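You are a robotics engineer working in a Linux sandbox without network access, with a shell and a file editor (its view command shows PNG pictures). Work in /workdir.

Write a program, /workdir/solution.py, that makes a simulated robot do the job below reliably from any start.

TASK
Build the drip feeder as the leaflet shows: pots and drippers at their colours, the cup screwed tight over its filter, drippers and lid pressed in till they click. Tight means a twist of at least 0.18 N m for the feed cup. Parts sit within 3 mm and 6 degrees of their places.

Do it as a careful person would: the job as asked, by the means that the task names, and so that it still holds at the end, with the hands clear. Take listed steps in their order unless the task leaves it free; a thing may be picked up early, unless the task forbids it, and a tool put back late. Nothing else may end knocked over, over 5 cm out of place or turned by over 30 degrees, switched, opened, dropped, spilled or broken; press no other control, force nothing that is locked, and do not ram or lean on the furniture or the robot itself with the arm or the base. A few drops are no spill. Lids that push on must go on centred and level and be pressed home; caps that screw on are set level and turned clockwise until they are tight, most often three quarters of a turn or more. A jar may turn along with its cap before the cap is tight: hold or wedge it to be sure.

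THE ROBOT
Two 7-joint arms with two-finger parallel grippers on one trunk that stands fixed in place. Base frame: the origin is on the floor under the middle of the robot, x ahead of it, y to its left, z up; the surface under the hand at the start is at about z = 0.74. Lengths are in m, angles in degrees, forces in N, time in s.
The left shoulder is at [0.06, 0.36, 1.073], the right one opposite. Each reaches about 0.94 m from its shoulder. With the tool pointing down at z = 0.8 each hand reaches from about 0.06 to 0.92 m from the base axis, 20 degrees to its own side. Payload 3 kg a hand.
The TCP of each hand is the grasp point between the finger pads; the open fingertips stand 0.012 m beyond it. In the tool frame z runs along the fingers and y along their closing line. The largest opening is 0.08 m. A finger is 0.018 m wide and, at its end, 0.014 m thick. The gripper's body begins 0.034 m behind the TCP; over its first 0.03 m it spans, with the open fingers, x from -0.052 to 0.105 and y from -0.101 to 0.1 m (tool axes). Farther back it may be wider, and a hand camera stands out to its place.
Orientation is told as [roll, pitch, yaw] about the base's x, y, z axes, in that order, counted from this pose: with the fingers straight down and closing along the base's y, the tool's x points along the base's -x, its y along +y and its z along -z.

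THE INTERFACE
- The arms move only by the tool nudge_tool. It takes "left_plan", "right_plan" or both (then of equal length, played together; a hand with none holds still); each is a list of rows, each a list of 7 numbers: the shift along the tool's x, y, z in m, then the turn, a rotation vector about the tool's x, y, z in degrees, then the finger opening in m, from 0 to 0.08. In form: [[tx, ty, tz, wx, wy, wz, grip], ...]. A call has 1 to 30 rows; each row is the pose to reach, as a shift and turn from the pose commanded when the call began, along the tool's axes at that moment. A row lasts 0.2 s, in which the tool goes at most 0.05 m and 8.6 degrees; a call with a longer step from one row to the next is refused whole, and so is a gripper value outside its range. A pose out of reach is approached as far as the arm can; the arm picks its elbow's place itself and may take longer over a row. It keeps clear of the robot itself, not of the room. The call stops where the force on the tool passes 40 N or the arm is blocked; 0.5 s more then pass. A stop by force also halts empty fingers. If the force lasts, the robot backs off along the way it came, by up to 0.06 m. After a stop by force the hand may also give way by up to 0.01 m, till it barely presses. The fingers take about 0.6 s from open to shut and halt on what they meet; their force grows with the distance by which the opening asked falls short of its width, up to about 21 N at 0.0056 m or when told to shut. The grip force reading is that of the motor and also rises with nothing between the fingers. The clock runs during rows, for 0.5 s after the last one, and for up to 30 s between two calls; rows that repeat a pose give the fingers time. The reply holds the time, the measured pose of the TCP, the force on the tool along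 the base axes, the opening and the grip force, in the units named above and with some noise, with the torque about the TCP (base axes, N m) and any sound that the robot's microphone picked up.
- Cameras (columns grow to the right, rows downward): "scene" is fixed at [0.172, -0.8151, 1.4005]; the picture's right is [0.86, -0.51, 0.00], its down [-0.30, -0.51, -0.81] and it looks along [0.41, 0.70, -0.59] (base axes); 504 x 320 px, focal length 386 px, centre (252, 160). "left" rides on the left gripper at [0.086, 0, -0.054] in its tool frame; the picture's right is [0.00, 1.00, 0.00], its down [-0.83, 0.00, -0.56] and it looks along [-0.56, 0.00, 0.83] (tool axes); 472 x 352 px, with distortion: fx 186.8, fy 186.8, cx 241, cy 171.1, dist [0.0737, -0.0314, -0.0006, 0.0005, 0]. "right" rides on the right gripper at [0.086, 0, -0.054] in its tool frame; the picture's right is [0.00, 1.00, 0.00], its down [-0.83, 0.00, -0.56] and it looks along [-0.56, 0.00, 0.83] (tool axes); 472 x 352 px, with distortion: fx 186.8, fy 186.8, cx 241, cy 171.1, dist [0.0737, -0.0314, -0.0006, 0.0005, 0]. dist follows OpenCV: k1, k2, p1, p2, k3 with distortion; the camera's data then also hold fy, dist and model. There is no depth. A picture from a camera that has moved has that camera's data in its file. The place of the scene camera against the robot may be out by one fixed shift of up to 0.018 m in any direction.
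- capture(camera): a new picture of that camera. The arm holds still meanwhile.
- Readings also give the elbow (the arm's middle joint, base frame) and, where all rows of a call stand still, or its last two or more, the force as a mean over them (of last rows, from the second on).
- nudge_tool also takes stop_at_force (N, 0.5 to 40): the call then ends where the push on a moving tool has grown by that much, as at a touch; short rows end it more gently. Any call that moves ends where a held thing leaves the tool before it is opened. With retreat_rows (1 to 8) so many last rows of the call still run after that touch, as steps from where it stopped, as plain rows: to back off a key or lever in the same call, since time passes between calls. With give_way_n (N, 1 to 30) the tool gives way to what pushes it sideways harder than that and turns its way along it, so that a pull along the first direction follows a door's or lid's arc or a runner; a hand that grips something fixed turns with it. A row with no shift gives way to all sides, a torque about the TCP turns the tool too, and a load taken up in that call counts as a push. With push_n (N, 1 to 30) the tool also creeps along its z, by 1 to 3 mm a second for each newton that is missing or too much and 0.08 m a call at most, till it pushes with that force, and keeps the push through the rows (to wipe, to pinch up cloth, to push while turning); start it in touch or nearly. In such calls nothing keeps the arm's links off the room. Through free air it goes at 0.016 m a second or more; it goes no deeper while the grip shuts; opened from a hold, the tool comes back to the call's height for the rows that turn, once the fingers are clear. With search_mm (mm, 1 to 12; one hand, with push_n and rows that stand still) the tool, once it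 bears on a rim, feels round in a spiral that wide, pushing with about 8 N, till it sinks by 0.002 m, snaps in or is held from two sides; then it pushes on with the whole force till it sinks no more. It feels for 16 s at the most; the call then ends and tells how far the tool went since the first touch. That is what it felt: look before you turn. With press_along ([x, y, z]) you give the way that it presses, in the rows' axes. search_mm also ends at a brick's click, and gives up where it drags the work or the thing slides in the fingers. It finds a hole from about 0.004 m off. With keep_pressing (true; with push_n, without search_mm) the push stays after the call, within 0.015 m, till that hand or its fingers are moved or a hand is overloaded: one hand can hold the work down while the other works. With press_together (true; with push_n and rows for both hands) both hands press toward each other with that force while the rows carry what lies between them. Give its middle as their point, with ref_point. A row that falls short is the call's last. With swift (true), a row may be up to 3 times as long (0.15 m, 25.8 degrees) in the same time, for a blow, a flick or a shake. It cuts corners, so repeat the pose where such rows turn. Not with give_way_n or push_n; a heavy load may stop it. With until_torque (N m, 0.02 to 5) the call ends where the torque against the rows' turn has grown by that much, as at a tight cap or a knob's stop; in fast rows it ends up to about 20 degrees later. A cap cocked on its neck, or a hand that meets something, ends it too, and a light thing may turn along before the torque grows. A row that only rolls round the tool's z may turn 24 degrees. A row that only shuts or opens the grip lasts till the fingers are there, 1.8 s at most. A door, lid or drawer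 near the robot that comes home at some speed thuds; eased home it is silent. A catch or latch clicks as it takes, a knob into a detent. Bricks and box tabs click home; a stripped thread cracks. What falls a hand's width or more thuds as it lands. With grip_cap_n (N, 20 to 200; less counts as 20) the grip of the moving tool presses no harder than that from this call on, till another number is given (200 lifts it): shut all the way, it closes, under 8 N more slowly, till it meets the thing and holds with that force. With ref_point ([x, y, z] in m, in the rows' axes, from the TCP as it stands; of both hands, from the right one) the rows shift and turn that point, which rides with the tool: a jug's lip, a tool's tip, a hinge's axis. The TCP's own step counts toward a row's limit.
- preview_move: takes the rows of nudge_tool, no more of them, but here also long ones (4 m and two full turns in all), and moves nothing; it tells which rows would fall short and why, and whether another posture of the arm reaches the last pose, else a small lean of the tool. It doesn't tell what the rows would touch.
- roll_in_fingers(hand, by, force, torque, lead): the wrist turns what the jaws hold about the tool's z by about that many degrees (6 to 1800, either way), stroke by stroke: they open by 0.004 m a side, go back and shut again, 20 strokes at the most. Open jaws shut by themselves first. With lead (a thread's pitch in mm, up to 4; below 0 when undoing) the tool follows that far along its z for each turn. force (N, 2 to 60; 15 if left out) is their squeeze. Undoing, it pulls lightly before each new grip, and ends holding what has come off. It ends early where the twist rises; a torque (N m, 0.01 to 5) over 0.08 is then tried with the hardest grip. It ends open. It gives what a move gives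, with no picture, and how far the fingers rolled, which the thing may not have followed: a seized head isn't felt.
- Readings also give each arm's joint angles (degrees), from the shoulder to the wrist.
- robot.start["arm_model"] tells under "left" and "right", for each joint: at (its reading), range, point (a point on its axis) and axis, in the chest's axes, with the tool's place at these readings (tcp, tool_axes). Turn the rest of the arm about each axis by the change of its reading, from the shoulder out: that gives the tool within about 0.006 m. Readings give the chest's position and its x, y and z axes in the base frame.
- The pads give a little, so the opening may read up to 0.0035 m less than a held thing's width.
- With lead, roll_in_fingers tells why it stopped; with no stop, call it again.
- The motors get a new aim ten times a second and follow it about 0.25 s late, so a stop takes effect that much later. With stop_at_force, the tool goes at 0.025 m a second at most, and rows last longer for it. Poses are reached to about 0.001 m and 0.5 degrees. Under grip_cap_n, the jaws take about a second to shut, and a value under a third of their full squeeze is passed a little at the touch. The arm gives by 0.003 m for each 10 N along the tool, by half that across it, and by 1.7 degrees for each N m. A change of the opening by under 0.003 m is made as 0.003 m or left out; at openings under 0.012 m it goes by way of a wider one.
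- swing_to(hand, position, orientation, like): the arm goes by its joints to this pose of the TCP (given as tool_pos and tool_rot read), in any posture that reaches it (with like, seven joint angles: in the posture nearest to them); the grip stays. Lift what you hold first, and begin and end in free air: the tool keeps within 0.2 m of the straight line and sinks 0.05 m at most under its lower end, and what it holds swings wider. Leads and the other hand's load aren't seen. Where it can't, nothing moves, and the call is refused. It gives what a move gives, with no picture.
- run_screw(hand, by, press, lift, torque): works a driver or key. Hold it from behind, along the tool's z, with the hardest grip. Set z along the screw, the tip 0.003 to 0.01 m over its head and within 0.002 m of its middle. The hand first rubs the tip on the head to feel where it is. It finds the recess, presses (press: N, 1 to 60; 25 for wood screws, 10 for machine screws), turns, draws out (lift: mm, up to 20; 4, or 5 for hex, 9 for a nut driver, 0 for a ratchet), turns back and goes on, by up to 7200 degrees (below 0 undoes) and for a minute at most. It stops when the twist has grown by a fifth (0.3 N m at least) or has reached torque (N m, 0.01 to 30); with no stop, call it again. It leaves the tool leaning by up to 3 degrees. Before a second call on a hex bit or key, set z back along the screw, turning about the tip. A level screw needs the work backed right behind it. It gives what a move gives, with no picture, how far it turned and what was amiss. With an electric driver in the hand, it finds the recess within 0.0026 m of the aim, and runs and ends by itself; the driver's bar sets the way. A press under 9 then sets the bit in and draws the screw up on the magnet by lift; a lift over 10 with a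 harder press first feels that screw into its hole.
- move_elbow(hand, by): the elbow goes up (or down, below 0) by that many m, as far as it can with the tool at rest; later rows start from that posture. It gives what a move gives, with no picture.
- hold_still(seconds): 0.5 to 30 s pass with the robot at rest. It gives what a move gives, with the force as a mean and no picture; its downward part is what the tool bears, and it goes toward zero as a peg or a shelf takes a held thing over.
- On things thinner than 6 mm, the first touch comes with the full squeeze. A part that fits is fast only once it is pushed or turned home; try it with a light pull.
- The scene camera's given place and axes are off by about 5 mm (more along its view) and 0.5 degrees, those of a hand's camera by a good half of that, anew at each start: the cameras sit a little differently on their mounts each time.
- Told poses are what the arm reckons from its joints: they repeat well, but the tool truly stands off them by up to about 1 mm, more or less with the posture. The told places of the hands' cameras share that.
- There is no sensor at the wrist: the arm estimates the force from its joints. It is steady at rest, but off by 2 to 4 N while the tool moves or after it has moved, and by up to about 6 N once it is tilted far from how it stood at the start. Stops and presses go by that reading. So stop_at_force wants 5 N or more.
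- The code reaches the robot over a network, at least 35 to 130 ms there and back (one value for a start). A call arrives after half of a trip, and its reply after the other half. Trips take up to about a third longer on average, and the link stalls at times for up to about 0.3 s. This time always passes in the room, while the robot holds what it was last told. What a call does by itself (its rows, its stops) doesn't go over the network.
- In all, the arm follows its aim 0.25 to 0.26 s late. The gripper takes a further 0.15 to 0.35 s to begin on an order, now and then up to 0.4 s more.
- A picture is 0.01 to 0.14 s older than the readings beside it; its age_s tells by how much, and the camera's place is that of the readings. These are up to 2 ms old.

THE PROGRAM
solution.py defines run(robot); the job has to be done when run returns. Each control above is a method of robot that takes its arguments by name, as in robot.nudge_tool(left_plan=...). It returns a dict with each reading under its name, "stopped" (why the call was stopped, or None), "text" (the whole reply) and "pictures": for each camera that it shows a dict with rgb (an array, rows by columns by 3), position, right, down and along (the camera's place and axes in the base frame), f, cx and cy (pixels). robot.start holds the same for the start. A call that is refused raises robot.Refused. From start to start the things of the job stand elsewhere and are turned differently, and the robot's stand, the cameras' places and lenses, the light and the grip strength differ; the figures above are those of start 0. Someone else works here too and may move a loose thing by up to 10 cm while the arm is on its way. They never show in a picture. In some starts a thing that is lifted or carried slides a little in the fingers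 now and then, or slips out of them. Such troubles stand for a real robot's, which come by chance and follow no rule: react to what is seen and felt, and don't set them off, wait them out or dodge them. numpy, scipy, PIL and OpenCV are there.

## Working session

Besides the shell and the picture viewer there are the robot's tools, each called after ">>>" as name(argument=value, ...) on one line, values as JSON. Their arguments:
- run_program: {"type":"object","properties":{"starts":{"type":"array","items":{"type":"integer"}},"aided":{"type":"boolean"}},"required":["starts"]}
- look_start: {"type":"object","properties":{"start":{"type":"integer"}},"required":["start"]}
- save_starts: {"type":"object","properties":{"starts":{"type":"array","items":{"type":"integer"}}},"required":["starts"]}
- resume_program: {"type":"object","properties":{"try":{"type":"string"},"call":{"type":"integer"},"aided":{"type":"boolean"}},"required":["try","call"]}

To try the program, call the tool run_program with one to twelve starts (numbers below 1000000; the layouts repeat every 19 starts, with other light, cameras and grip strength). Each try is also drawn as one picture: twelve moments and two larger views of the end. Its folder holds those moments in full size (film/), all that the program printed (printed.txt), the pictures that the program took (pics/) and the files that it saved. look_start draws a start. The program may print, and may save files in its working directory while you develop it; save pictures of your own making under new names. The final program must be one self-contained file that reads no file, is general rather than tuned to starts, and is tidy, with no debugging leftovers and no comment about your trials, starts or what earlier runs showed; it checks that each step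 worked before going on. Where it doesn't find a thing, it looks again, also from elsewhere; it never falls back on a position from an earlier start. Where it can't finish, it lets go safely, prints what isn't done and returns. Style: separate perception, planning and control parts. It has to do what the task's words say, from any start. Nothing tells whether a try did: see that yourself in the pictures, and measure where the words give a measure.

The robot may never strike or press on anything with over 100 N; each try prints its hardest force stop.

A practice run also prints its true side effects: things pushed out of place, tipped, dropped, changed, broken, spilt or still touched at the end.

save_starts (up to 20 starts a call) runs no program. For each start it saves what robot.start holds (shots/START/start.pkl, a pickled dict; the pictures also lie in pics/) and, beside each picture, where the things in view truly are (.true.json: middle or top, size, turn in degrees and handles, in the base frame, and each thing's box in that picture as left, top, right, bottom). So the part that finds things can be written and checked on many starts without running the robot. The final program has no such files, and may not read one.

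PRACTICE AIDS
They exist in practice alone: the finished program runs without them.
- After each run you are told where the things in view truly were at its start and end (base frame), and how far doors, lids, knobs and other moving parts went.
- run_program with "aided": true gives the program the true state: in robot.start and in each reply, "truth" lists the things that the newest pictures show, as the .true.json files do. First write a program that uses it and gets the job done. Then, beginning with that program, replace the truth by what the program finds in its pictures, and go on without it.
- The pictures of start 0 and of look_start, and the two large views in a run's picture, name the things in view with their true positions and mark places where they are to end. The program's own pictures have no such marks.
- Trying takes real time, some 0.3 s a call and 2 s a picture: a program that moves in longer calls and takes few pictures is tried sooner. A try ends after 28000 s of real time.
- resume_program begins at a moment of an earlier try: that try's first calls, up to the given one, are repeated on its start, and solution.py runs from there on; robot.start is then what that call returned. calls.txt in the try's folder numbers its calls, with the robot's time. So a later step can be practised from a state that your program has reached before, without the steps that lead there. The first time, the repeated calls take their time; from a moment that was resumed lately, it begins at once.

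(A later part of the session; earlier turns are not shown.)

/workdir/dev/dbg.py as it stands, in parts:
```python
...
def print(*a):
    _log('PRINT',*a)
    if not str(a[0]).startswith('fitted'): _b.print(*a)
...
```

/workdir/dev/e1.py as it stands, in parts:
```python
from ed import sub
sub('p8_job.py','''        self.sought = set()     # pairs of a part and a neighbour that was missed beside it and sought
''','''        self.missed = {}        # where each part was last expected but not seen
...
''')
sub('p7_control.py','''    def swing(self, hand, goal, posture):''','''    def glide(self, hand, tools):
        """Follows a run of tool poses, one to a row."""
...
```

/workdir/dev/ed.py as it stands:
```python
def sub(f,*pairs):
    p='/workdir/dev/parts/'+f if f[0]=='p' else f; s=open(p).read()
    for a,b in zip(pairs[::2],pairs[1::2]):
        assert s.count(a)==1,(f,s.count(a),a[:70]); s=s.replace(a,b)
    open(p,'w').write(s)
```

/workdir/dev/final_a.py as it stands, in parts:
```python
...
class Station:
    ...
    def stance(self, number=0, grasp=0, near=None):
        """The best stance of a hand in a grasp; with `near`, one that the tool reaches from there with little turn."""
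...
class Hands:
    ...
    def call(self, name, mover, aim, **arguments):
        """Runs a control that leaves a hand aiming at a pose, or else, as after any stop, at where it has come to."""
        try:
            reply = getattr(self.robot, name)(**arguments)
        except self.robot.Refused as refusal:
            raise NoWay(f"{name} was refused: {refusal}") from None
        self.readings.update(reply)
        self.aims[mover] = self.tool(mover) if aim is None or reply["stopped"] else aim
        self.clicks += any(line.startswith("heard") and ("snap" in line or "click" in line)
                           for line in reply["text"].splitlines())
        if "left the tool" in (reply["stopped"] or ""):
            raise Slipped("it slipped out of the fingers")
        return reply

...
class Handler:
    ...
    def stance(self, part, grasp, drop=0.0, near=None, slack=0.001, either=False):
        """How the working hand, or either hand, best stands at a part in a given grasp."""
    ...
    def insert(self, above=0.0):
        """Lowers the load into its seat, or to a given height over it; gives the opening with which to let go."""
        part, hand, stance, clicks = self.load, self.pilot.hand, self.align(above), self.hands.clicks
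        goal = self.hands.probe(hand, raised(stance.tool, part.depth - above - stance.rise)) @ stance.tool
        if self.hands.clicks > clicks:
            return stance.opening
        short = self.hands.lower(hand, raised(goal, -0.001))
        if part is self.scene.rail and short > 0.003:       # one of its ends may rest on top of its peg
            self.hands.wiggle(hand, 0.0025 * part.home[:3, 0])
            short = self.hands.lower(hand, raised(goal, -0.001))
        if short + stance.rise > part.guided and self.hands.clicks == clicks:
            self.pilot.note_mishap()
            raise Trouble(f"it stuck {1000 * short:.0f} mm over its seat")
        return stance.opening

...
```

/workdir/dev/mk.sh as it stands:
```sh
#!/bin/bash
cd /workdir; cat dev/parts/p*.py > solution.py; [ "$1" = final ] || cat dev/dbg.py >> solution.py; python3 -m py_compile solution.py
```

```bash
cd /workdir/dev; cat > e_.py <<'EOF'
from ed import sub
sub('p7_control.py',
"""        if "left the tool" in (reply["stopped"] or ""):
""","""        if "passed its limit" in (reply["stopped"] or ""):
            print(f"the {mover} hand met too much force at {reply['clock']} s, near {reply[mover + '_tool_pos']}")
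        if "left the tool" in (reply["stopped"] or ""):
""")
sub('p8_job.py',
"""it stuck {1000 * short:.0f} mm over""","""it stuck {1000 * (short + stance.rise):.0f} mm over""")
EOF
python3 e_.py; ./mk.sh final; cd ..; awk 'length>120{print FILENAME": "FNR": "length}' solution.py; diff solution.py dev/final_a.py; cp solution.py dev/final_b.py
```

```text
1501,1502d1500
<         if "passed its limit" in (reply["stopped"] or ""):
<             print(f"the {mover} hand met too much force at {reply['clock']} s, near {reply[mover + '_tool_pos']}")
1954c1952
<             raise Trouble(f"it stuck {1000 * (short + stance.rise):.0f} mm over its seat")
---
>             raise Trouble(f"it stuck {1000 * short:.0f} mm over its seat")
```

>>> run_program(starts=[120,121,122,123,124,125,126,127,128,135])

```text
start 120: the program ran to its end; ended at 731 s after 429 calls; force stops 0; side effects: drip dripper green on the floor; picture: runs/035_start120/film.png
truly, at the start (base frame, m): red seedling pot middle [0.613, -0.168, 0.787], turned 89.0 degrees; green seedling pot middle [0.615, 0.266, 0.787], turned -113.0 degrees; yellow seedling pot middle [0.537, 0.401, 0.765], turned 87.0 degrees; blue feed rail middle [0.853, 0.05, 0.766], turned -90.0 degrees; feed filter middle [0.732, 0.408, 0.764], turned -25.0 degrees; red dripper middle [0.775, 0.25, 0.757], turned -73.0 degrees; green dripper middle [0.586, -0.279, 0.764], turned -88.0 degrees; yellow dripper middle [0.717, -0.188, 0.757], turned -107.0 degrees; feed cup middle [0.783, -0.264, 0.794], turned 145.0 degrees; orange cup lid middle [0.834, 0.318, 0.763], turned -85.0 degrees; feeder stand middle [0.706, 0.05, 0.807], turned -90.0 degrees; muslin middle [0.697, -0.543, 0.757], its own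 corners [[0.803, -0.479, 0.741], [0.762, -0.585, 0.741], [0.724, -0.685, 0.761], [0.55, -0.472, 0.741]], 38% lying open; feeder board middle [0.76, 0.05, 0.756], turned -90.0 degrees
truly, at the end (base frame, m): red seedling pot middle [0.681, 0.136, 0.795], turned 122.0 degrees; green seedling pot middle [0.683, 0.051, 0.795], turned -175.0 degrees; yellow seedling pot middle [0.683, -0.034, 0.795], turned -79.0 degrees; blue feed rail middle [0.731, 0.05, 0.87], turned -90.0 degrees; feed filter middle [0.732, 0.408, 0.764], turned -25.0 degrees; red dripper middle [0.698, 0.135, 0.87], turned -34.0 degrees; yellow dripper middle [0.718, -0.188, 0.757], turned -107.0 degrees; feed cup middle [0.783, -0.264, 0.794], turned 145.0 degrees; orange cup lid middle [0.834, 0.318, 0.763], turned -85.0 degrees
red pot: there is no room for the hand
fitted the red pot
fitted the green pot
fitted the yellow pot
fitted the rail
red dripper: it slipped out of the fingers
fitted the red dripper
green dripper: it slipped out of the fingers
green dripper: it slipped out of the fingers
the green dripper was not found; not done: green dripper, yellow dripper, filter, cup, lid

start 121: the program ran to its end; ended at 886 s after 473 calls; force stops 0; side effects: none; picture: runs/035_start121/film.png
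truly, at the start (base frame, m): red seedling pot middle [0.638, -0.224, 0.787], turned -76.0 degrees; green seedling pot middle [0.66, 0.22, 0.787], turned -90.0 degrees; yellow seedling pot middle [0.556, 0.349, 0.778], turned 35.0 degrees; blue feed rail middle [0.853, 0.0, 0.766], turned -90.0 degrees; feed filter middle [0.73, 0.338, 0.764], turned -85.0 degrees; red dripper middle [0.733, 0.19, 0.757], turned -112.0 degrees; green dripper middle [0.569, -0.336, 0.748], turned 113.0 degrees; yellow dripper middle [0.73, -0.189, 0.757], turned -108.0 degrees; feed cup middle [0.778, -0.296, 0.794], turned 134.0 degrees; orange cup lid middle [0.844, 0.283, 0.763], turned 97.0 degrees; feeder stand middle [0.706, 0.0, 0.807], turned -90.0 degrees; feeder board middle [0.76, 0.0, 0.756], turned -90.0 degrees
truly, at the end (base frame, m): red seedling pot middle [0.683, 0.086, 0.795], turned 121.0 degrees; green seedling pot middle [0.682, -0.001, 0.795], turned 149.0 degrees; yellow seedling pot middle [0.682, -0.086, 0.795], turned 96.0 degrees; blue feed rail middle [0.731, 0.0, 0.87], turned -90.0 degrees; red dripper middle [0.698, 0.085, 0.87], turned -123.0 degrees; green dripper middle [0.698, 0.0, 0.87], turned 138.0 degrees; yellow dripper middle [0.698, -0.085, 0.87], turned -168.0 degrees; feed cup middle [0.757, 0.0, 0.92], turned -163.0 degrees; orange cup lid middle [0.756, 0.0, 0.972], turned 24.0 degrees
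fitted the red pot
fitted the green pot
fitted the yellow pot
fitted the rail
fitted the red dripper
green dripper: it stuck 28 mm over its seat
fitted the green dripper
yellow dripper: it stuck 27 mm over its seat
fitted the yellow dripper
fitted the filter
fitted the cup
fitted the lid

start 122: the program ran to its end; ended at 880 s after 455 calls; force stops 0; side effects: none; picture: runs/035_start122/film.png
truly, at the start (base frame, m): red seedling pot middle [0.598, -0.32, 0.787], turned 38.0 degrees; green seedling pot middle [0.525, 0.119, 0.787], turned 18.0 degrees; yellow seedling pot middle [0.488, 0.235, 0.778], turned -22.0 degrees; blue feed rail middle [0.753, -0.1, 0.766], turned -90.0 degrees; feed filter middle [0.64, 0.2, 0.764], turned -90.0 degrees; red dripper middle [0.64, 0.12, 0.773], turned -90.0 degrees; green dripper middle [0.573, -0.381, 0.757], turned 44.0 degrees; yellow dripper middle [0.682, -0.304, 0.757], turned 51.0 degrees; feed cup middle [0.672, -0.417, 0.794], turned 79.0 degrees; orange cup lid middle [0.708, 0.153, 0.763], turned 109.0 degrees; feeder stand middle [0.606, -0.1, 0.807], turned -90.0 degrees; feeder board middle [0.66, -0.1, 0.756], turned -90.0 degrees
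truly, at the end (base frame, m): red seedling pot middle [0.582, -0.016, 0.795], turned 24.0 degrees; green seedling pot middle [0.582, -0.099, 0.795], turned 78.0 degrees; yellow seedling pot middle [0.582, -0.184, 0.795], turned -159.0 degrees; blue feed rail middle [0.63, -0.1, 0.87], turned -90.0 degrees; red dripper middle [0.598, -0.015, 0.87], turned -77.0 degrees; green dripper middle [0.597, -0.1, 0.87], turned -129.0 degrees; yellow dripper middle [0.597, -0.185, 0.87], turned -79.0 degrees; feed cup middle [0.657, -0.1, 0.92], turned 111.0 degrees; orange cup lid middle [0.656, -0.1, 0.972], turned -101.0 degrees; muslin middle [0.596, -0.694, 0.757], its own corners [[0.703, -0.63, 0.741], [0.662, -0.735, 0.741], [0.623, -0.835, 0.761], [0.449, -0.622, 0.741]], 38% lying open
fitted the red pot
fitted the green pot
yellow pot: it slipped out of the fingers
fitted the yellow pot
fitted the rail
fitted the red dripper
fitted the green dripper
fitted the yellow dripper
fitted the filter
fitted the cup
fitted the lid

start 123: the program ran to its end; ended at 809 s after 405 calls; force stops 0; side effects: none; picture: runs/035_start123/film.png
truly, at the start (base frame, m): red seedling pot middle [0.413, -0.216, 0.778], turned 89.0 degrees; green seedling pot middle [0.56, 0.12, 0.787], turned -90.0 degrees; yellow seedling pot middle [0.601, 0.295, 0.778], turned 65.0 degrees; blue feed rail middle [0.753, -0.1, 0.766], turned -90.0 degrees; feed filter middle [0.645, 0.189, 0.764], turned 25.0 degrees; red dripper middle [0.63, 0.102, 0.757], turned -120.0 degrees; green dripper middle [0.551, -0.463, 0.753], turned 43.0 degrees; yellow dripper middle [0.64, -0.32, 0.773], turned -90.0 degrees; feed cup middle [0.644, -0.516, 0.785], turned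 95.0 degrees; orange cup lid middle [0.727, 0.151, 0.763], turned -117.0 degrees; feeder stand middle [0.606, -0.1, 0.807], turned -90.0 degrees; feeder board middle [0.66, -0.1, 0.756], turned -90.0 degrees
truly, at the end (base frame, m): red seedling pot middle [0.583, -0.014, 0.795], turned -103.0 degrees; green seedling pot middle [0.583, -0.1, 0.795], turned 149.0 degrees; yellow seedling pot middle [0.583, -0.185, 0.795], turned 172.0 degrees; blue feed rail middle [0.631, -0.1, 0.87], turned -90.0 degrees; red dripper middle [0.598, -0.015, 0.87], turned -34.0 degrees; green dripper middle [0.598, -0.1, 0.87], turned -126.0 degrees; yellow dripper middle [0.598, -0.185, 0.87], turned -123.0 degrees; feed cup middle [0.657, -0.1, 0.92], turned 174.0 degrees; orange cup lid middle [0.656, -0.1, 0.972], turned 64.0 degrees; muslin middle [0.596, -0.694, 0.757], its own corners [[0.703, -0.63, 0.741], [0.662, -0.735, 0.741], [0.623, -0.835, 0.761], [0.449, -0.622, 0.741]], 38% lying open
fitted the red pot
fitted the green pot
fitted the yellow pot
fitted the rail
fitted the red dripper
fitted the green dripper
fitted the yellow dripper
fitted the filter
fitted the cup
fitted the lid

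start 124: the program ran to its end; ended at 710 s after 371 calls; force stops 0; side effects: none; picture: runs/035_start124/film.png
truly, at the start (base frame, m): red seedling pot middle [0.6, -0.347, 0.787], turned 29.0 degrees; green seedling pot middle [0.493, 0.128, 0.778], turned -45.0 degrees; yellow seedling pot middle [0.607, 0.228, 0.787], turned 170.0 degrees; blue feed rail middle [0.803, -0.1, 0.766], turned -90.0 degrees; feed filter middle [0.729, 0.191, 0.764], turned 153.0 degrees; red dripper middle [0.69, 0.12, 0.773], turned -90.0 degrees; green dripper middle [0.515, -0.371, 0.748], turned -59.0 degrees; yellow dripper middle [0.69, -0.32, 0.773], turned -90.0 degrees; feed cup middle [0.695, -0.4, 0.794], turned -90.0 degrees; orange cup lid middle [0.795, 0.103, 0.763], turned 77.0 degrees; feeder stand middle [0.657, -0.1, 0.807], turned -90.0 degrees; feeder board middle [0.71, -0.1, 0.756], turned -90.0 degrees; feeder leaflet middle [0.983, 0.206, 0.873], turned -90.0 degrees
truly, at the end (base frame, m): red seedling pot middle [0.632, -0.016, 0.795], turned -44.0 degrees; green seedling pot middle [0.633, -0.1, 0.795], turned 45.0 degrees; yellow seedling pot middle [0.632, -0.185, 0.795], turned 5.0 degrees; blue feed rail middle [0.681, -0.1, 0.87], turned -90.0 degrees; red dripper middle [0.648, -0.015, 0.87], turned -106.0 degrees; green dripper middle [0.648, -0.1, 0.87], turned -124.0 degrees; yellow dripper middle [0.648, -0.185, 0.87], turned -135.0 degrees; feed cup middle [0.707, -0.1, 0.92], turned -160.0 degrees; orange cup lid middle [0.706, -0.1, 0.972], turned 17.0 degrees
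fitted the red pot
fitted the green pot
fitted the yellow pot
fitted the rail
fitted the red dripper
fitted the green dripper
fitted the yellow dripper
fitted the filter
fitted the cup
fitted the lid

start 125: the program ran to its end; ended at 820 s after 423 calls; force stops 0; side effects: none; picture: runs/035_start125/film.png
truly, at the start (base frame, m): red seedling pot middle [0.45, -0.344, 0.765], turned -100.0 degrees; green seedling pot middle [0.56, 0.12, 0.787], turned -90.0 degrees; yellow seedling pot middle [0.436, 0.218, 0.765], turned -77.0 degrees; blue feed rail middle [0.791, -0.229, 0.766], turned -112.0 degrees; feed filter middle [0.628, 0.238, 0.764], turned 83.0 degrees; red dripper middle [0.622, 0.144, 0.757], turned 123.0 degrees; green dripper middle [0.459, -0.427, 0.748], turned 62.0 degrees; yellow dripper middle [0.629, -0.338, 0.77], turned 92.0 degrees; feed cup middle [0.671, -0.493, 0.785], turned -150.0 degrees; orange cup lid middle [0.704, 0.145, 0.763], turned -172.0 degrees; feeder leaflet middle [0.922, 0.16, 0.873], turned -90.0 degrees; feeder stand middle [0.607, -0.1, 0.807], turned -90.0 degrees; feeder board middle [0.66, -0.1, 0.756], turned -90.0 degrees; muslin middle [0.596, -0.694, 0.757], its own corners [[0.703, -0.63, 0.741], [0.662, -0.735, 0.741], [0.623, -0.835, 0.761], [0.449, -0.622, 0.741]], 38% lying open
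truly, at the end (base frame, m): red seedling pot middle [0.582, -0.014, 0.795], turned 139.0 degrees; green seedling pot middle [0.583, -0.099, 0.795], turned -106.0 degrees; yellow seedling pot middle [0.582, -0.184, 0.795], turned 124.0 degrees; blue feed rail middle [0.631, -0.1, 0.87], turned -90.0 degrees; red dripper middle [0.598, -0.015, 0.87], turned -72.0 degrees; green dripper middle [0.598, -0.1, 0.87], turned -102.0 degrees; yellow dripper middle [0.598, -0.185, 0.87], turned -167.0 degrees; feed cup middle [0.657, -0.1, 0.92], turned -162.0 degrees; orange cup lid middle [0.656, -0.1, 0.972], turned 24.0 degrees; muslin middle [0.596, -0.694, 0.757], its own corners [[0.703, -0.63, 0.741], [0.662, -0.735, 0.741], [0.623, -0.835, 0.761], [0.449, -0.622, 0.741]], 38% lying open
fitted the red pot
fitted the green pot
fitted the yellow pot
fitted the rail
fitted the red dripper
fitted the green dripper
fitted the yellow dripper
fitted the filter
fitted the cup
fitted the lid

start 126: the program ran to its end; ended at 827 s after 445 calls; force stops 0; side effects: none; picture: runs/035_start126/film.png
truly, at the start (base frame, m): red seedling pot middle [0.61, -0.32, 0.787], turned -90.0 degrees; green seedling pot middle [0.568, 0.122, 0.787], turned -130.0 degrees; yellow seedling pot middle [0.61, 0.2, 0.787], turned -90.0 degrees; blue feed rail middle [0.803, -0.1, 0.766], turned -90.0 degrees; feed filter middle [0.673, 0.306, 0.755], turned 148.0 degrees; red dripper middle [0.735, 0.108, 0.757], turned 169.0 degrees; green dripper middle [0.524, -0.378, 0.748], turned 47.0 degrees; yellow dripper middle [0.69, -0.32, 0.773], turned -90.0 degrees; feed cup middle [0.715, -0.519, 0.785], turned 174.0 degrees; orange cup lid middle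 [0.805, 0.107, 0.763], turned 42.0 degrees; feeder stand middle [0.657, -0.1, 0.807], turned -90.0 degrees; feeder board middle [0.71, -0.1, 0.756], turned -90.0 degrees
truly, at the end (base frame, m): red seedling pot middle [0.632, -0.015, 0.795], turned 179.0 degrees; green seedling pot middle [0.634, -0.099, 0.795], turned 168.0 degrees; yellow seedling pot middle [0.633, -0.184, 0.795], turned 129.0 degrees; blue feed rail middle [0.681, -0.1, 0.87], turned -90.0 degrees; red dripper middle [0.648, -0.015, 0.87], turned -11.0 degrees; green dripper middle [0.648, -0.1, 0.87], turned -141.0 degrees; yellow dripper middle [0.648, -0.185, 0.87], turned -95.0 degrees; feed cup middle [0.707, -0.1, 0.92], turned 39.0 degrees; orange cup lid middle [0.706, -0.1, 0.972], turned 1.0 degrees
fitted the red pot
fitted the green pot
fitted the yellow pot
fitted the rail
red dripper: it stuck 29 mm over its seat
red dripper: it stuck 29 mm over its seat
fitted the red dripper
fitted the green dripper
fitted the yellow dripper
fitted the filter
fitted the cup
fitted the lid

start 127: the program ran to its end; ended at 885 s after 465 calls; force stops 0; side effects: none; picture: runs/035_start127/film.png
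truly, at the start (base frame, m): red seedling pot middle [0.549, -0.234, 0.765], turned -83.0 degrees; green seedling pot middle [0.502, 0.246, 0.778], turned -176.0 degrees; yellow seedling pot middle [0.679, 0.292, 0.787], turned -177.0 degrees; blue feed rail middle [0.853, 0.0, 0.766], turned -90.0 degrees; feed filter middle [0.761, 0.382, 0.755], turned -14.0 degrees; red dripper middle [0.74, 0.22, 0.773], turned -90.0 degrees; green dripper middle [0.659, -0.359, 0.754], turned -25.0 degrees; yellow dripper middle [0.712, -0.238, 0.757], turned -169.0 degrees; feed cup middle [0.783, -0.306, 0.794], turned -26.0 degrees; orange cup lid middle [0.82, 0.23, 0.763], turned -90.0 degrees; feeder stand middle [0.706, 0.0, 0.807], turned -90.0 degrees; feeder board middle [0.76, 0.0, 0.756], turned -90.0 degrees; feeder leaflet middle [1.022, 0.26, 0.873], turned -90.0 degrees
truly, at the end (base frame, m): red seedling pot middle [0.682, 0.086, 0.795], turned 138.0 degrees; green seedling pot middle [0.682, 0.0, 0.795], turned -72.0 degrees; yellow seedling pot middle [0.683, -0.084, 0.795], turned -108.0 degrees; blue feed rail middle [0.731, 0.0, 0.87], turned -90.0 degrees; red dripper middle [0.698, 0.085, 0.87], turned 147.0 degrees; green dripper middle [0.698, 0.0, 0.87], turned 150.0 degrees; yellow dripper middle [0.698, -0.085, 0.87], turned -141.0 degrees; feed cup middle [0.757, 0.0, 0.92], turned -21.0 degrees; orange cup lid middle [0.756, 0.0, 0.972], turned -165.0 degrees
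fitted the red pot
fitted the green pot
fitted the yellow pot
rail: the stand is not seen where it was
fitted the rail
fitted the red dripper
fitted the green dripper
fitted the yellow dripper
fitted the filter
fitted the cup
fitted the lid

start 128: the program ran to its end; ended at 850 s after 442 calls; force stops 0; side effects: none; picture: runs/035_start128/film.png
truly, at the start (base frame, m): red seedling pot middle [0.575, -0.336, 0.787], turned -91.0 degrees; green seedling pot middle [0.514, 0.113, 0.778], turned -47.0 degrees; yellow seedling pot middle [0.633, 0.222, 0.787], turned -40.0 degrees; blue feed rail middle [0.803, -0.1, 0.766], turned -90.0 degrees; feed filter middle [0.714, 0.213, 0.764], turned 75.0 degrees; red dripper middle [0.691, 0.159, 0.757], turned 76.0 degrees; green dripper middle [0.529, -0.447, 0.748], turned 65.0 degrees; yellow dripper middle [0.68, -0.298, 0.77], turned 72.0 degrees; feed cup middle [0.689, -0.563, 0.769], turned -177.0 degrees; orange cup lid middle [0.807, 0.134, 0.763], turned -62.0 degrees; feeder stand middle [0.657, -0.1, 0.807], turned -90.0 degrees; feeder leaflet middle [0.984, 0.191, 0.873], turned -90.0 degrees; feeder board middle [0.71, -0.1, 0.756], turned -90.0 degrees
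truly, at the end (base frame, m): red seedling pot middle [0.633, -0.014, 0.795], turned -151.0 degrees; green seedling pot middle [0.633, -0.099, 0.795], turned 56.0 degrees; yellow seedling pot middle [0.634, -0.184, 0.795], turned -116.0 degrees; blue feed rail middle [0.681, -0.1, 0.87], turned -90.0 degrees; red dripper middle [0.649, -0.015, 0.87], turned -36.0 degrees; green dripper middle [0.648, -0.1, 0.87], turned -104.0 degrees; yellow dripper middle [0.648, -0.185, 0.87], turned -14.0 degrees; feed cup middle [0.708, -0.1, 0.92], turned 131.0 degrees; orange cup lid middle [0.707, -0.1, 0.972], turned -135.0 degrees
fitted the red pot
fitted the green pot
yellow pot: it is no longer where it was
fitted the yellow pot
fitted the rail
fitted the red dripper
fitted the green dripper
fitted the yellow dripper
fitted the filter
fitted the cup
fitted the lid

start 135: the program ran to its end; ended at 899 s after 463 calls; force stops 0; side effects: none; picture: runs/035_start135/film.png
truly, at the start (base frame, m): red seedling pot middle [0.543, -0.245, 0.766], turned -116.0 degrees; green seedling pot middle [0.66, 0.22, 0.787], turned -90.0 degrees; yellow seedling pot middle [0.549, 0.327, 0.765], turned 88.0 degrees; blue feed rail middle [0.853, 0.0, 0.766], turned -90.0 degrees; feed filter middle [0.776, 0.306, 0.764], turned 38.0 degrees; red dripper middle [0.762, 0.237, 0.757], turned 13.0 degrees; green dripper middle [0.593, -0.317, 0.748], turned -141.0 degrees; yellow dripper middle [0.706, -0.205, 0.757], turned 115.0 degrees; feed cup middle [0.768, -0.307, 0.794], turned 59.0 degrees; orange cup lid middle [0.863, 0.215, 0.763], turned 150.0 degrees; feeder stand middle [0.706, 0.0, 0.807], turned -90.0 degrees; feeder board middle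 [0.76, 0.0, 0.756], turned -90.0 degrees; muslin middle [0.697, -0.593, 0.757], its own corners [[0.803, -0.529, 0.741], [0.762, -0.635, 0.741], [0.724, -0.735, 0.761], [0.55, -0.522, 0.741]], 38% lying open
truly, at the end (base frame, m): red seedling pot middle [0.682, 0.086, 0.795], turned 29.0 degrees; green seedling pot middle [0.682, 0.001, 0.795], turned 179.0 degrees; yellow seedling pot middle [0.682, -0.084, 0.795], turned -86.0 degrees; blue feed rail middle [0.731, 0.0, 0.87], turned -90.0 degrees; red dripper middle [0.698, 0.085, 0.87], turned -14.0 degrees; green dripper middle [0.698, 0.0, 0.87], turned -141.0 degrees; yellow dripper middle [0.698, -0.085, 0.87], turned -133.0 degrees; feed cup middle [0.757, 0.0, 0.92], turned 155.0 degrees; orange cup lid middle [0.756, 0.0, 0.972], turned 73.0 degrees
fitted the red pot
fitted the green pot
fitted the yellow pot
fitted the rail
red dripper: there is no room for the hand
fitted the red dripper
fitted the green dripper
fitted the yellow dripper
fitted the filter
fitted the cup
fitted the lid
```

```bash
cd /workdir && cmp solution.py dev/final_b.py && echo same && wc -l solution.py && ls runs | tail -15 && cat runs/035_start120/printed.txt
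```

```text
same
2168 solution.py
031_start118
031_start119
032_start116
033_start116
034_start116
035_start120
035_start121
035_start122
035_start123
035_start124
035_start125
035_start126
035_start127
035_start128
035_start135
red pot: there is no room for the hand
fitted the red pot
fitted the green pot
fitted the yellow pot
fitted the rail
red dripper: it slipped out of the fingers
fitted the red dripper
green dripper: it slipped out of the fingers
green dripper: it slipped out of the fingers
the green dripper was not found; not done: green dripper, yellow dripper, filter, cup, lid
```

View /workdir/runs/035_start120/film.png

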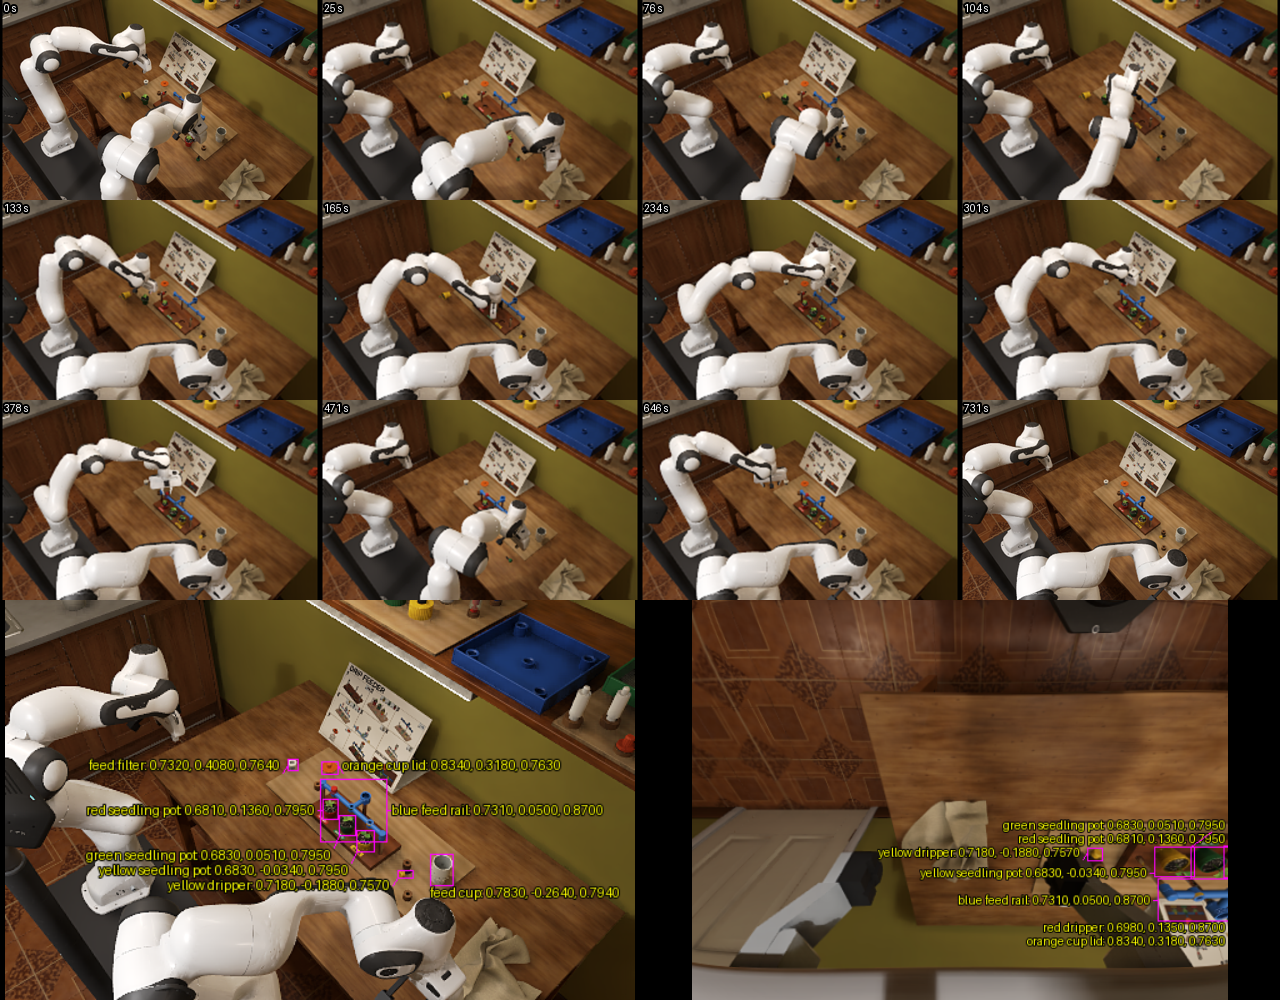

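```bash
cd /workdir && ls runs/035_start120 runs/035_start120/film && wc -l runs/035_start120/calls.txt && awk 'NR>=1' runs/035_start120/calls.txt | tail -170 | cut -c1-170
```

```text
runs/035_start120:
calls.txt
film
film.png
pics
printed.txt
solution.py

runs/035_start120/film:
00_0s.png
01_25s.png
02_76s.png
03_104s.png
04_133s.png
05_165s.png
06_234s.png
07_301s.png
08_378s.png
09_471s.png
10_646s.png
11_731s.png
429 runs/035_start120/calls.txt
260 473.2 s swing_to
261 474.1 s nudge_tool
262 474.3 s capture
263 480.8 s swing_to
264 482.6 s swing_to
265 483.4 s nudge_tool
266 485.0 s nudge_tool
267 485.2 s capture
268 488.1 s nudge_tool
269 488.3 s capture
270 489.7 s nudge_tool
271 493.0 s nudge_tool
272 494.3 s nudge_tool
273 495.9 s nudge_tool
274 497.5 s nudge_tool
275 499.2 s swing_to
276 500.7 s swing_to
277 501.6 s nudge_tool
278 503.0 s nudge_tool
279 503.2 s capture
280 505.1 s swing_to
281 506.0 s nudge_tool
282 506.1 s capture
283 512.6 s swing_to
284 514.1 s swing_to
285 515.0 s nudge_tool
286 516.4 s nudge_tool
287 516.6 s capture
288 519.5 s nudge_tool
289 519.7 s capture
290 521.1 s nudge_tool
291 524.4 s nudge_tool
292 525.6 s nudge_tool
293 527.7 s nudge_tool
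294 529.3 s nudge_tool
295 531.7 s nudge_tool
296 534.0 s nudge_tool
297 537.0 s swing_to
298 537.8 s nudge_tool
299 539.3 s nudge_tool
300 539.5 s capture
301 541.4 s swing_to
302 542.3 s nudge_tool
303 542.4 s capture
304 545.9 s swing_to
305 546.7 s nudge_tool
306 546.8 s capture
307 549.2 s swing_to
308 550.0 s nudge_tool
309 550.2 s capture
310 552.6 s swing_to
311 554.3 s swing_to
312 555.1 s nudge_tool
313 555.3 s capture
314 558.5 s swing_to
315 560.1 s nudge_tool
316 560.2 s capture
317 562.7 s swing_to
318 563.5 s nudge_tool
319 563.7 s capture
320 566.9 s swing_to
321 569.0 s swing_to
322 570.6 s nudge_tool
323 570.7 s capture
324 574.2 s swing_to
325 575.8 s nudge_tool
326 576.1 s capture
327 579.3 s swing_to
328 581.3 s swing_to
329 582.2 s nudge_tool
330 584.1 s swing_to
331 585.0 s nudge_tool
332 586.4 s nudge_tool
333 586.6 s capture
334 589.4 s swing_to
335 591.1 s swing_to
336 592.0 s nudge_tool
337 592.1 s capture
338 594.9 s swing_to
339 596.5 s swing_to
340 597.4 s nudge_tool
341 597.5 s capture
342 600.2 s swing_to
343 602.7 s swing_to
344 603.5 s nudge_tool
345 603.7 s capture
346 607.3 s swing_to
347 609.3 s swing_to
348 610.2 s nudge_tool
349 612.3 s swing_to
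350 613.2 s nudge_tool
351 613.4 s capture
352 615.7 s swing_to
353 617.4 s swing_to
354 618.3 s nudge_tool
355 618.4 s capture
356 620.5 s swing_to
357 621.4 s nudge_tool
358 621.5 s capture
359 624.9 s swing_to
360 626.5 s nudge_tool
361 626.7 s capture
362 629.7 s swing_to
363 631.9 s swing_to
364 632.7 s nudge_tool
365 632.9 s capture
366 635.0 s swing_to
367 635.8 s nudge_tool
368 636.0 s capture
369 639.0 s swing_to
370 641.0 s swing_to
371 642.6 s nudge_tool
372 646.4 s swing_to
373 647.2 s nudge_tool
374 647.4 s capture
375 649.6 s swing_to
376 651.3 s swing_to
377 652.1 s nudge_tool
378 652.2 s capture
379 656.1 s swing_to
380 657.0 s nudge_tool
381 657.1 s capture
382 659.5 s swing_to
383 662.0 s swing_to
384 662.8 s nudge_tool
385 663.0 s capture
386 665.6 s swing_to
387 668.4 s swing_to
388 669.2 s nudge_tool
389 672.5 s swing_to
390 673.4 s nudge_tool
391 673.5 s capture
392 675.4 s swing_to
393 677.1 s swing_to
394 677.9 s nudge_tool
395 678.0 s capture
396 680.7 s swing_to
397 681.6 s nudge_tool
398 681.7 s capture
399 684.8 s swing_to
400 686.4 s nudge_tool
401 686.6 s capture
402 688.8 s swing_to
403 691.5 s swing_to
404 693.1 s nudge_tool
405 693.3 s capture
406 696.8 s swing_to
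407 698.4 s nudge_tool
408 698.7 s capture
409 701.4 s swing_to
410 703.4 s swing_to
411 704.2 s nudge_tool
412 706.3 s swing_to
413 707.1 s nudge_tool
414 707.3 s capture
415 709.6 s swing_to
416 712.0 s swing_to
417 712.8 s nudge_tool
418 713.0 s capture
419 716.0 s swing_to
420 717.6 s swing_to
421 719.2 s nudge_tool
422 719.4 s capture
423 721.6 s swing_to
424 723.3 s swing_to
425 724.2 s nudge_tool
426 724.4 s capture
427 727.7 s swing_to
428 729.7 s swing_to
429 731.3 s nudge_tool
```

```bash
cd /workdir && grep -n "^def \|^class \|    def " solution.py | cut -c1-140
```

```text
19:class Trouble(Exception):
23:class NoWay(Trouble):
27:class Bumped(Trouble):
31:class Slipped(Trouble):
39:def shift(x=0.0, y=0.0, z=0.0):
45:def turn(x=0.0, y=0.0, z=0.0):
52:def inverse(pose):
56:def carry(pose, points):
64:def raised(pose, height):
68:def unit(vectors):
72:def angle_between(a, b):
76:def rotation_vector(pose):
80:def spaced(first, last, step):
84:def eased(count):
89:def excess_distance(excess):
94:class Cone:
97:    def __init__(self, bottom, top, radii, paint, frame=None):
103:    def radius(self, z):
106:    def distance(self, points):
111:    def entry(self, eye, rays):
126:    def ring(self, z, step):
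132:    def skin(self, step):
135:    def outline(self, eye, step):
149:class Box:
152:    def __init__(self, x, y, z, paint, frame=None):
157:    def distance(self, points):
160:    def entry(self, eye, rays):
166:    def skin(self, step):
170:    def outline(self, eye, step):
180:class Slab(Box):
183:    def outline(self, eye, step):
189:class Shape:
192:    def __init__(self, solids, marks=()):
201:    def distance(self, points):
204:    def cast(self, pose, eye, rays):
234:def disc(z, radius, paint, frame=None):
238:def mouth(z, outer, inner):
243:def pot_shape(colour):
249:def dripper_shape(colour):
254:def filter_shape():
258:def cup_shape():
263:def lid_shape():
268:def rail_shape():
281:def stand_shape(labels):
294:def board_shape():
300:def leaflet_shape():
306:def finger_shape(opening):
318:def balls(x, y, z, radius):
325:def finger_balls(opening):
344:class Thing:
353:    def middle(self):
357:    def axis(self):
361:    def heights(self):
365:    def at(self, pose):
370:class Site:
380:class Part(Thing):
393:    def home(self):
396:    def lose(self, point):
400:def pot_part(colour, stand, slot):
406:def rail_part(stand):
415:def dripper_part(colour, rail, slot):
422:def filter_part(rail):
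428:def cup_part(rail):
434:def lid_part(cup):
446:def ramp(values, zero, one):
470:def camera_pose(picture):
477:class Camera:
480:    def __init__(self, picture, tool):
492:class View:
495:    def __init__(self, camera, picture, opening):
503:    def paint(self, name):
512:    def pose(self):
516:    def eye(self):
519:    def project(self, points):
523:    def rays(self, pixels):
527:    def frames(self, pixels):
531:    def unhindered(self):
539:def sample(image, pixels):
544:class Edges:
550:    def __init__(self, thing, view, others, reach, bare=0.0):
563:    def predict(self, others, reach):
595:    def measure(self, pixels, normals, paint, reach):
612:    def misses(self):
615:    def support(self):
620:class Fit:
627:    def share(self):
631:    def merit(self):
635:def adjust(apply, spreads, sights, reaches, bare=0.0):
639:    def misses(values):
657:def moved_by(values):
661:def fit_pose(thing, views, others, spreads, reaches=(6, 3, 2), frame=None, bare=0.0):
667:    def apply(values):
675:def calibrate(views, stand):
679:    def apply(values):
693:def level_under(point, things):
700:def resting(thing, point, level, tilt, bearing):
706:def level_grid(xs, ys, z):
710:def peaks(image, grid, least, count):
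716:def clear_sight(view, points, thing, others):
729:def candidates(thing, views, others):
747:def best_views(thing, point, views, others, count=3):
755:def guesses(thing, point, views, others):
791:def lying_still(thing, others):
802:def settle(thing, views, others, reaches=(6, 3, 2)):
815:def credible(thing, fit, views, others):
828:def search(thing, views, others):
846:def find_stand(view):
866:def find_leaflet(views, board):
879:def balance_colours(views, board):
893:def fit_held(part, view, held):
902:def misplacement(part, pose):
909:class Scene:
912:    def __init__(self, stand, labels):
922:    def known(self, *without):
926:    def loose_near(self, point, distance, *without):
931:    def lost_near(self, point, distance):
935:    def in_the_way(self, part):
941:    def put(self, thing, pose):
948:    def unseat(self, part):
956:    def remeasure(self, thing, views, spreads, hidden_by=()):
966:    def gone(self, part, view, correct=False):
974:    def seated(self, part, views):
985:    def over_seat(self, part, views):
994:    def search(self, parts, views):
1017:def tool_pose(position, orientation):
1023:class Arm:
1026:    def __init__(self, start, hand):
1040:    def forward(self, postures):
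1052:    def plain_postures(self, poses):
1063:    def solve(self, poses, near=None, spare=6.0):
1089:    def rest(self):
1094:    def lifted(self, postures, height, farthest):
1104:    def forearm_gaps(self, postures, things):
1110:    def drawn_in(self, poses):
1117:    def reach_down(self, poses, things, slack=0.0):
1130:def gaps(things, points, radii, within):
1148:def crowding(things, tools, body, least, enough):
1162:class Grasps:
1169:    def __getitem__(self, chosen):
1173:def all_grasps(part):
1181:def single_grasp(part, held, width):
1187:def from_above(part, height, width):
1192:def turns_between(poses, pose):
1198:class Stance:
1209:class Station:
1215:    def __init__(self, arms, part, grasps, things, drop=0.0, slack=0.0):
1239:    def own(self, rise):
1242:    def fit_fingers(self, live, widths, things, drop):
1260:    def stance(self, number=0, grasp=0, near=None):
1271:def grasp_cost(arms, part, things):
1278:class Transfer:
1287:def best_transfer(grasps, start, end, final):
1294:def free_spots(part, board, things, count):
1307:def stopovers(part, board, things):
1319:def plain_releases(part, held, board, things):
1326:def plan_transfer(arms, part, board, things, aside=False):
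1346:class Sweep:
1357:def sweeps_along(arms, part, ahead, length, things):
1382:def plan_sweep(arms, part, things):
1396:def plan_route(arm, start, goal, body, things, laden):
1426:def plan_glides(arm, start, goal):
1437:def likeliest_opening(aims, ends):
1447:def plan_viewpoint(arm, camera, target, yaw, slant, distance, things):
1466:def other_hand(hand):
1474:class Hands:
1477:    def __init__(self, robot):
1482:    def tool(self, hand):
1485:    def posture(self, hand):
1488:    def width(self, hand):
1491:    def call(self, name, mover, aim, **arguments):
1507:    def nudge(self, hand, tools, **options):
1513:    def pause(self, hand):
1516:    def slide(self, hand, goal, speed, **options):
1524:    def move(self, hand, goal, speed=0.08, **options):
1538:    def lower(self, hand, goal, speed=0.014, force=7.0):
1547:    def press(self, hand, force):
1552:    def probe(self, hand, tool):
1564:    def dip(self, hand, tool, floor, hop):
1571:    def wiggle(self, hand, way):
1576:    def glide(self, hand, tools):
1587:    def swing(self, hand, goal, posture):
1594:    def grip(self, hand, opening):
1600:    def roll(self, hand, angle, torque):
1607:    def picture(self, hand):
1611:class Pilot:
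1614:    def __init__(self, robot):
1621:    def travel(self, hand, goal, posture, things, load=np.zeros((0, 3))):
1634:    def follow(self, hand, goal, posture, things, load=np.zeros((0, 3))):
1649:    def carry_gently(self, hand, posture):
1655:    def park(self, hand, things):
1660:    def poise(self, work, height):
1665:    def note_mishap(self):
1670:    def rise(self):
1680:    def view(self, hand):
1683:    def look(self, hand, target, yaw, slant, distance, things):
1708:class Finder:
1711:    def __init__(self, pilot):
1715:    def find_stand(self):
1726:    def survey(self):
1745:    def find(self, part, looks=33):
1765:    def catch_up(self, needed):
1773:    def miss(self, part):
1777:    def hard_to_see(self, part):
1781:    def recheck(self, part, views):
1796:    def sees_seated(self, part):
1808:class Handler:
1811:    def __init__(self, pilot, finder):
1816:    def tool(self):
1819:    def stance(self, part, grasp, drop=0.0, near=None, slack=0.001, either=False):
1830:    def load_stance(self, goal, drop=0.0, near=None):
1834:    def go_over(self, stance):
1838:    def pick(self, part, transfer):
1860:    def push(self, part, sweep):
1876:    def come_over(self, part, grasp, above, opening):
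1888:    def let_go(self, opening):
1892:    def set_down(self, goal):
1908:    def set_aside(self):
1919:    def sink(self):
1927:    def align(self, above):
1942:    def insert(self, above=0.0):
1957:    def recover(self, trouble):
1969:class Builder:
1972:    def __init__(self, pilot, finder):
1979:    def clicked(self):
1982:    def build(self):
1986:    def fit(self, part):
2013:    def check_rail(self):
2022:    def advance(self, part):
2048:    def fetch(self, part):
2062:    def put_aside(self, parts):
2072:    def free(self, part):
2086:    def click(self, part):
2096:    def press_home(self):
2105:    def screw(self, part):
2129:    def inspect(self):
2141:    def leave(self):
2152:def run(robot):
```

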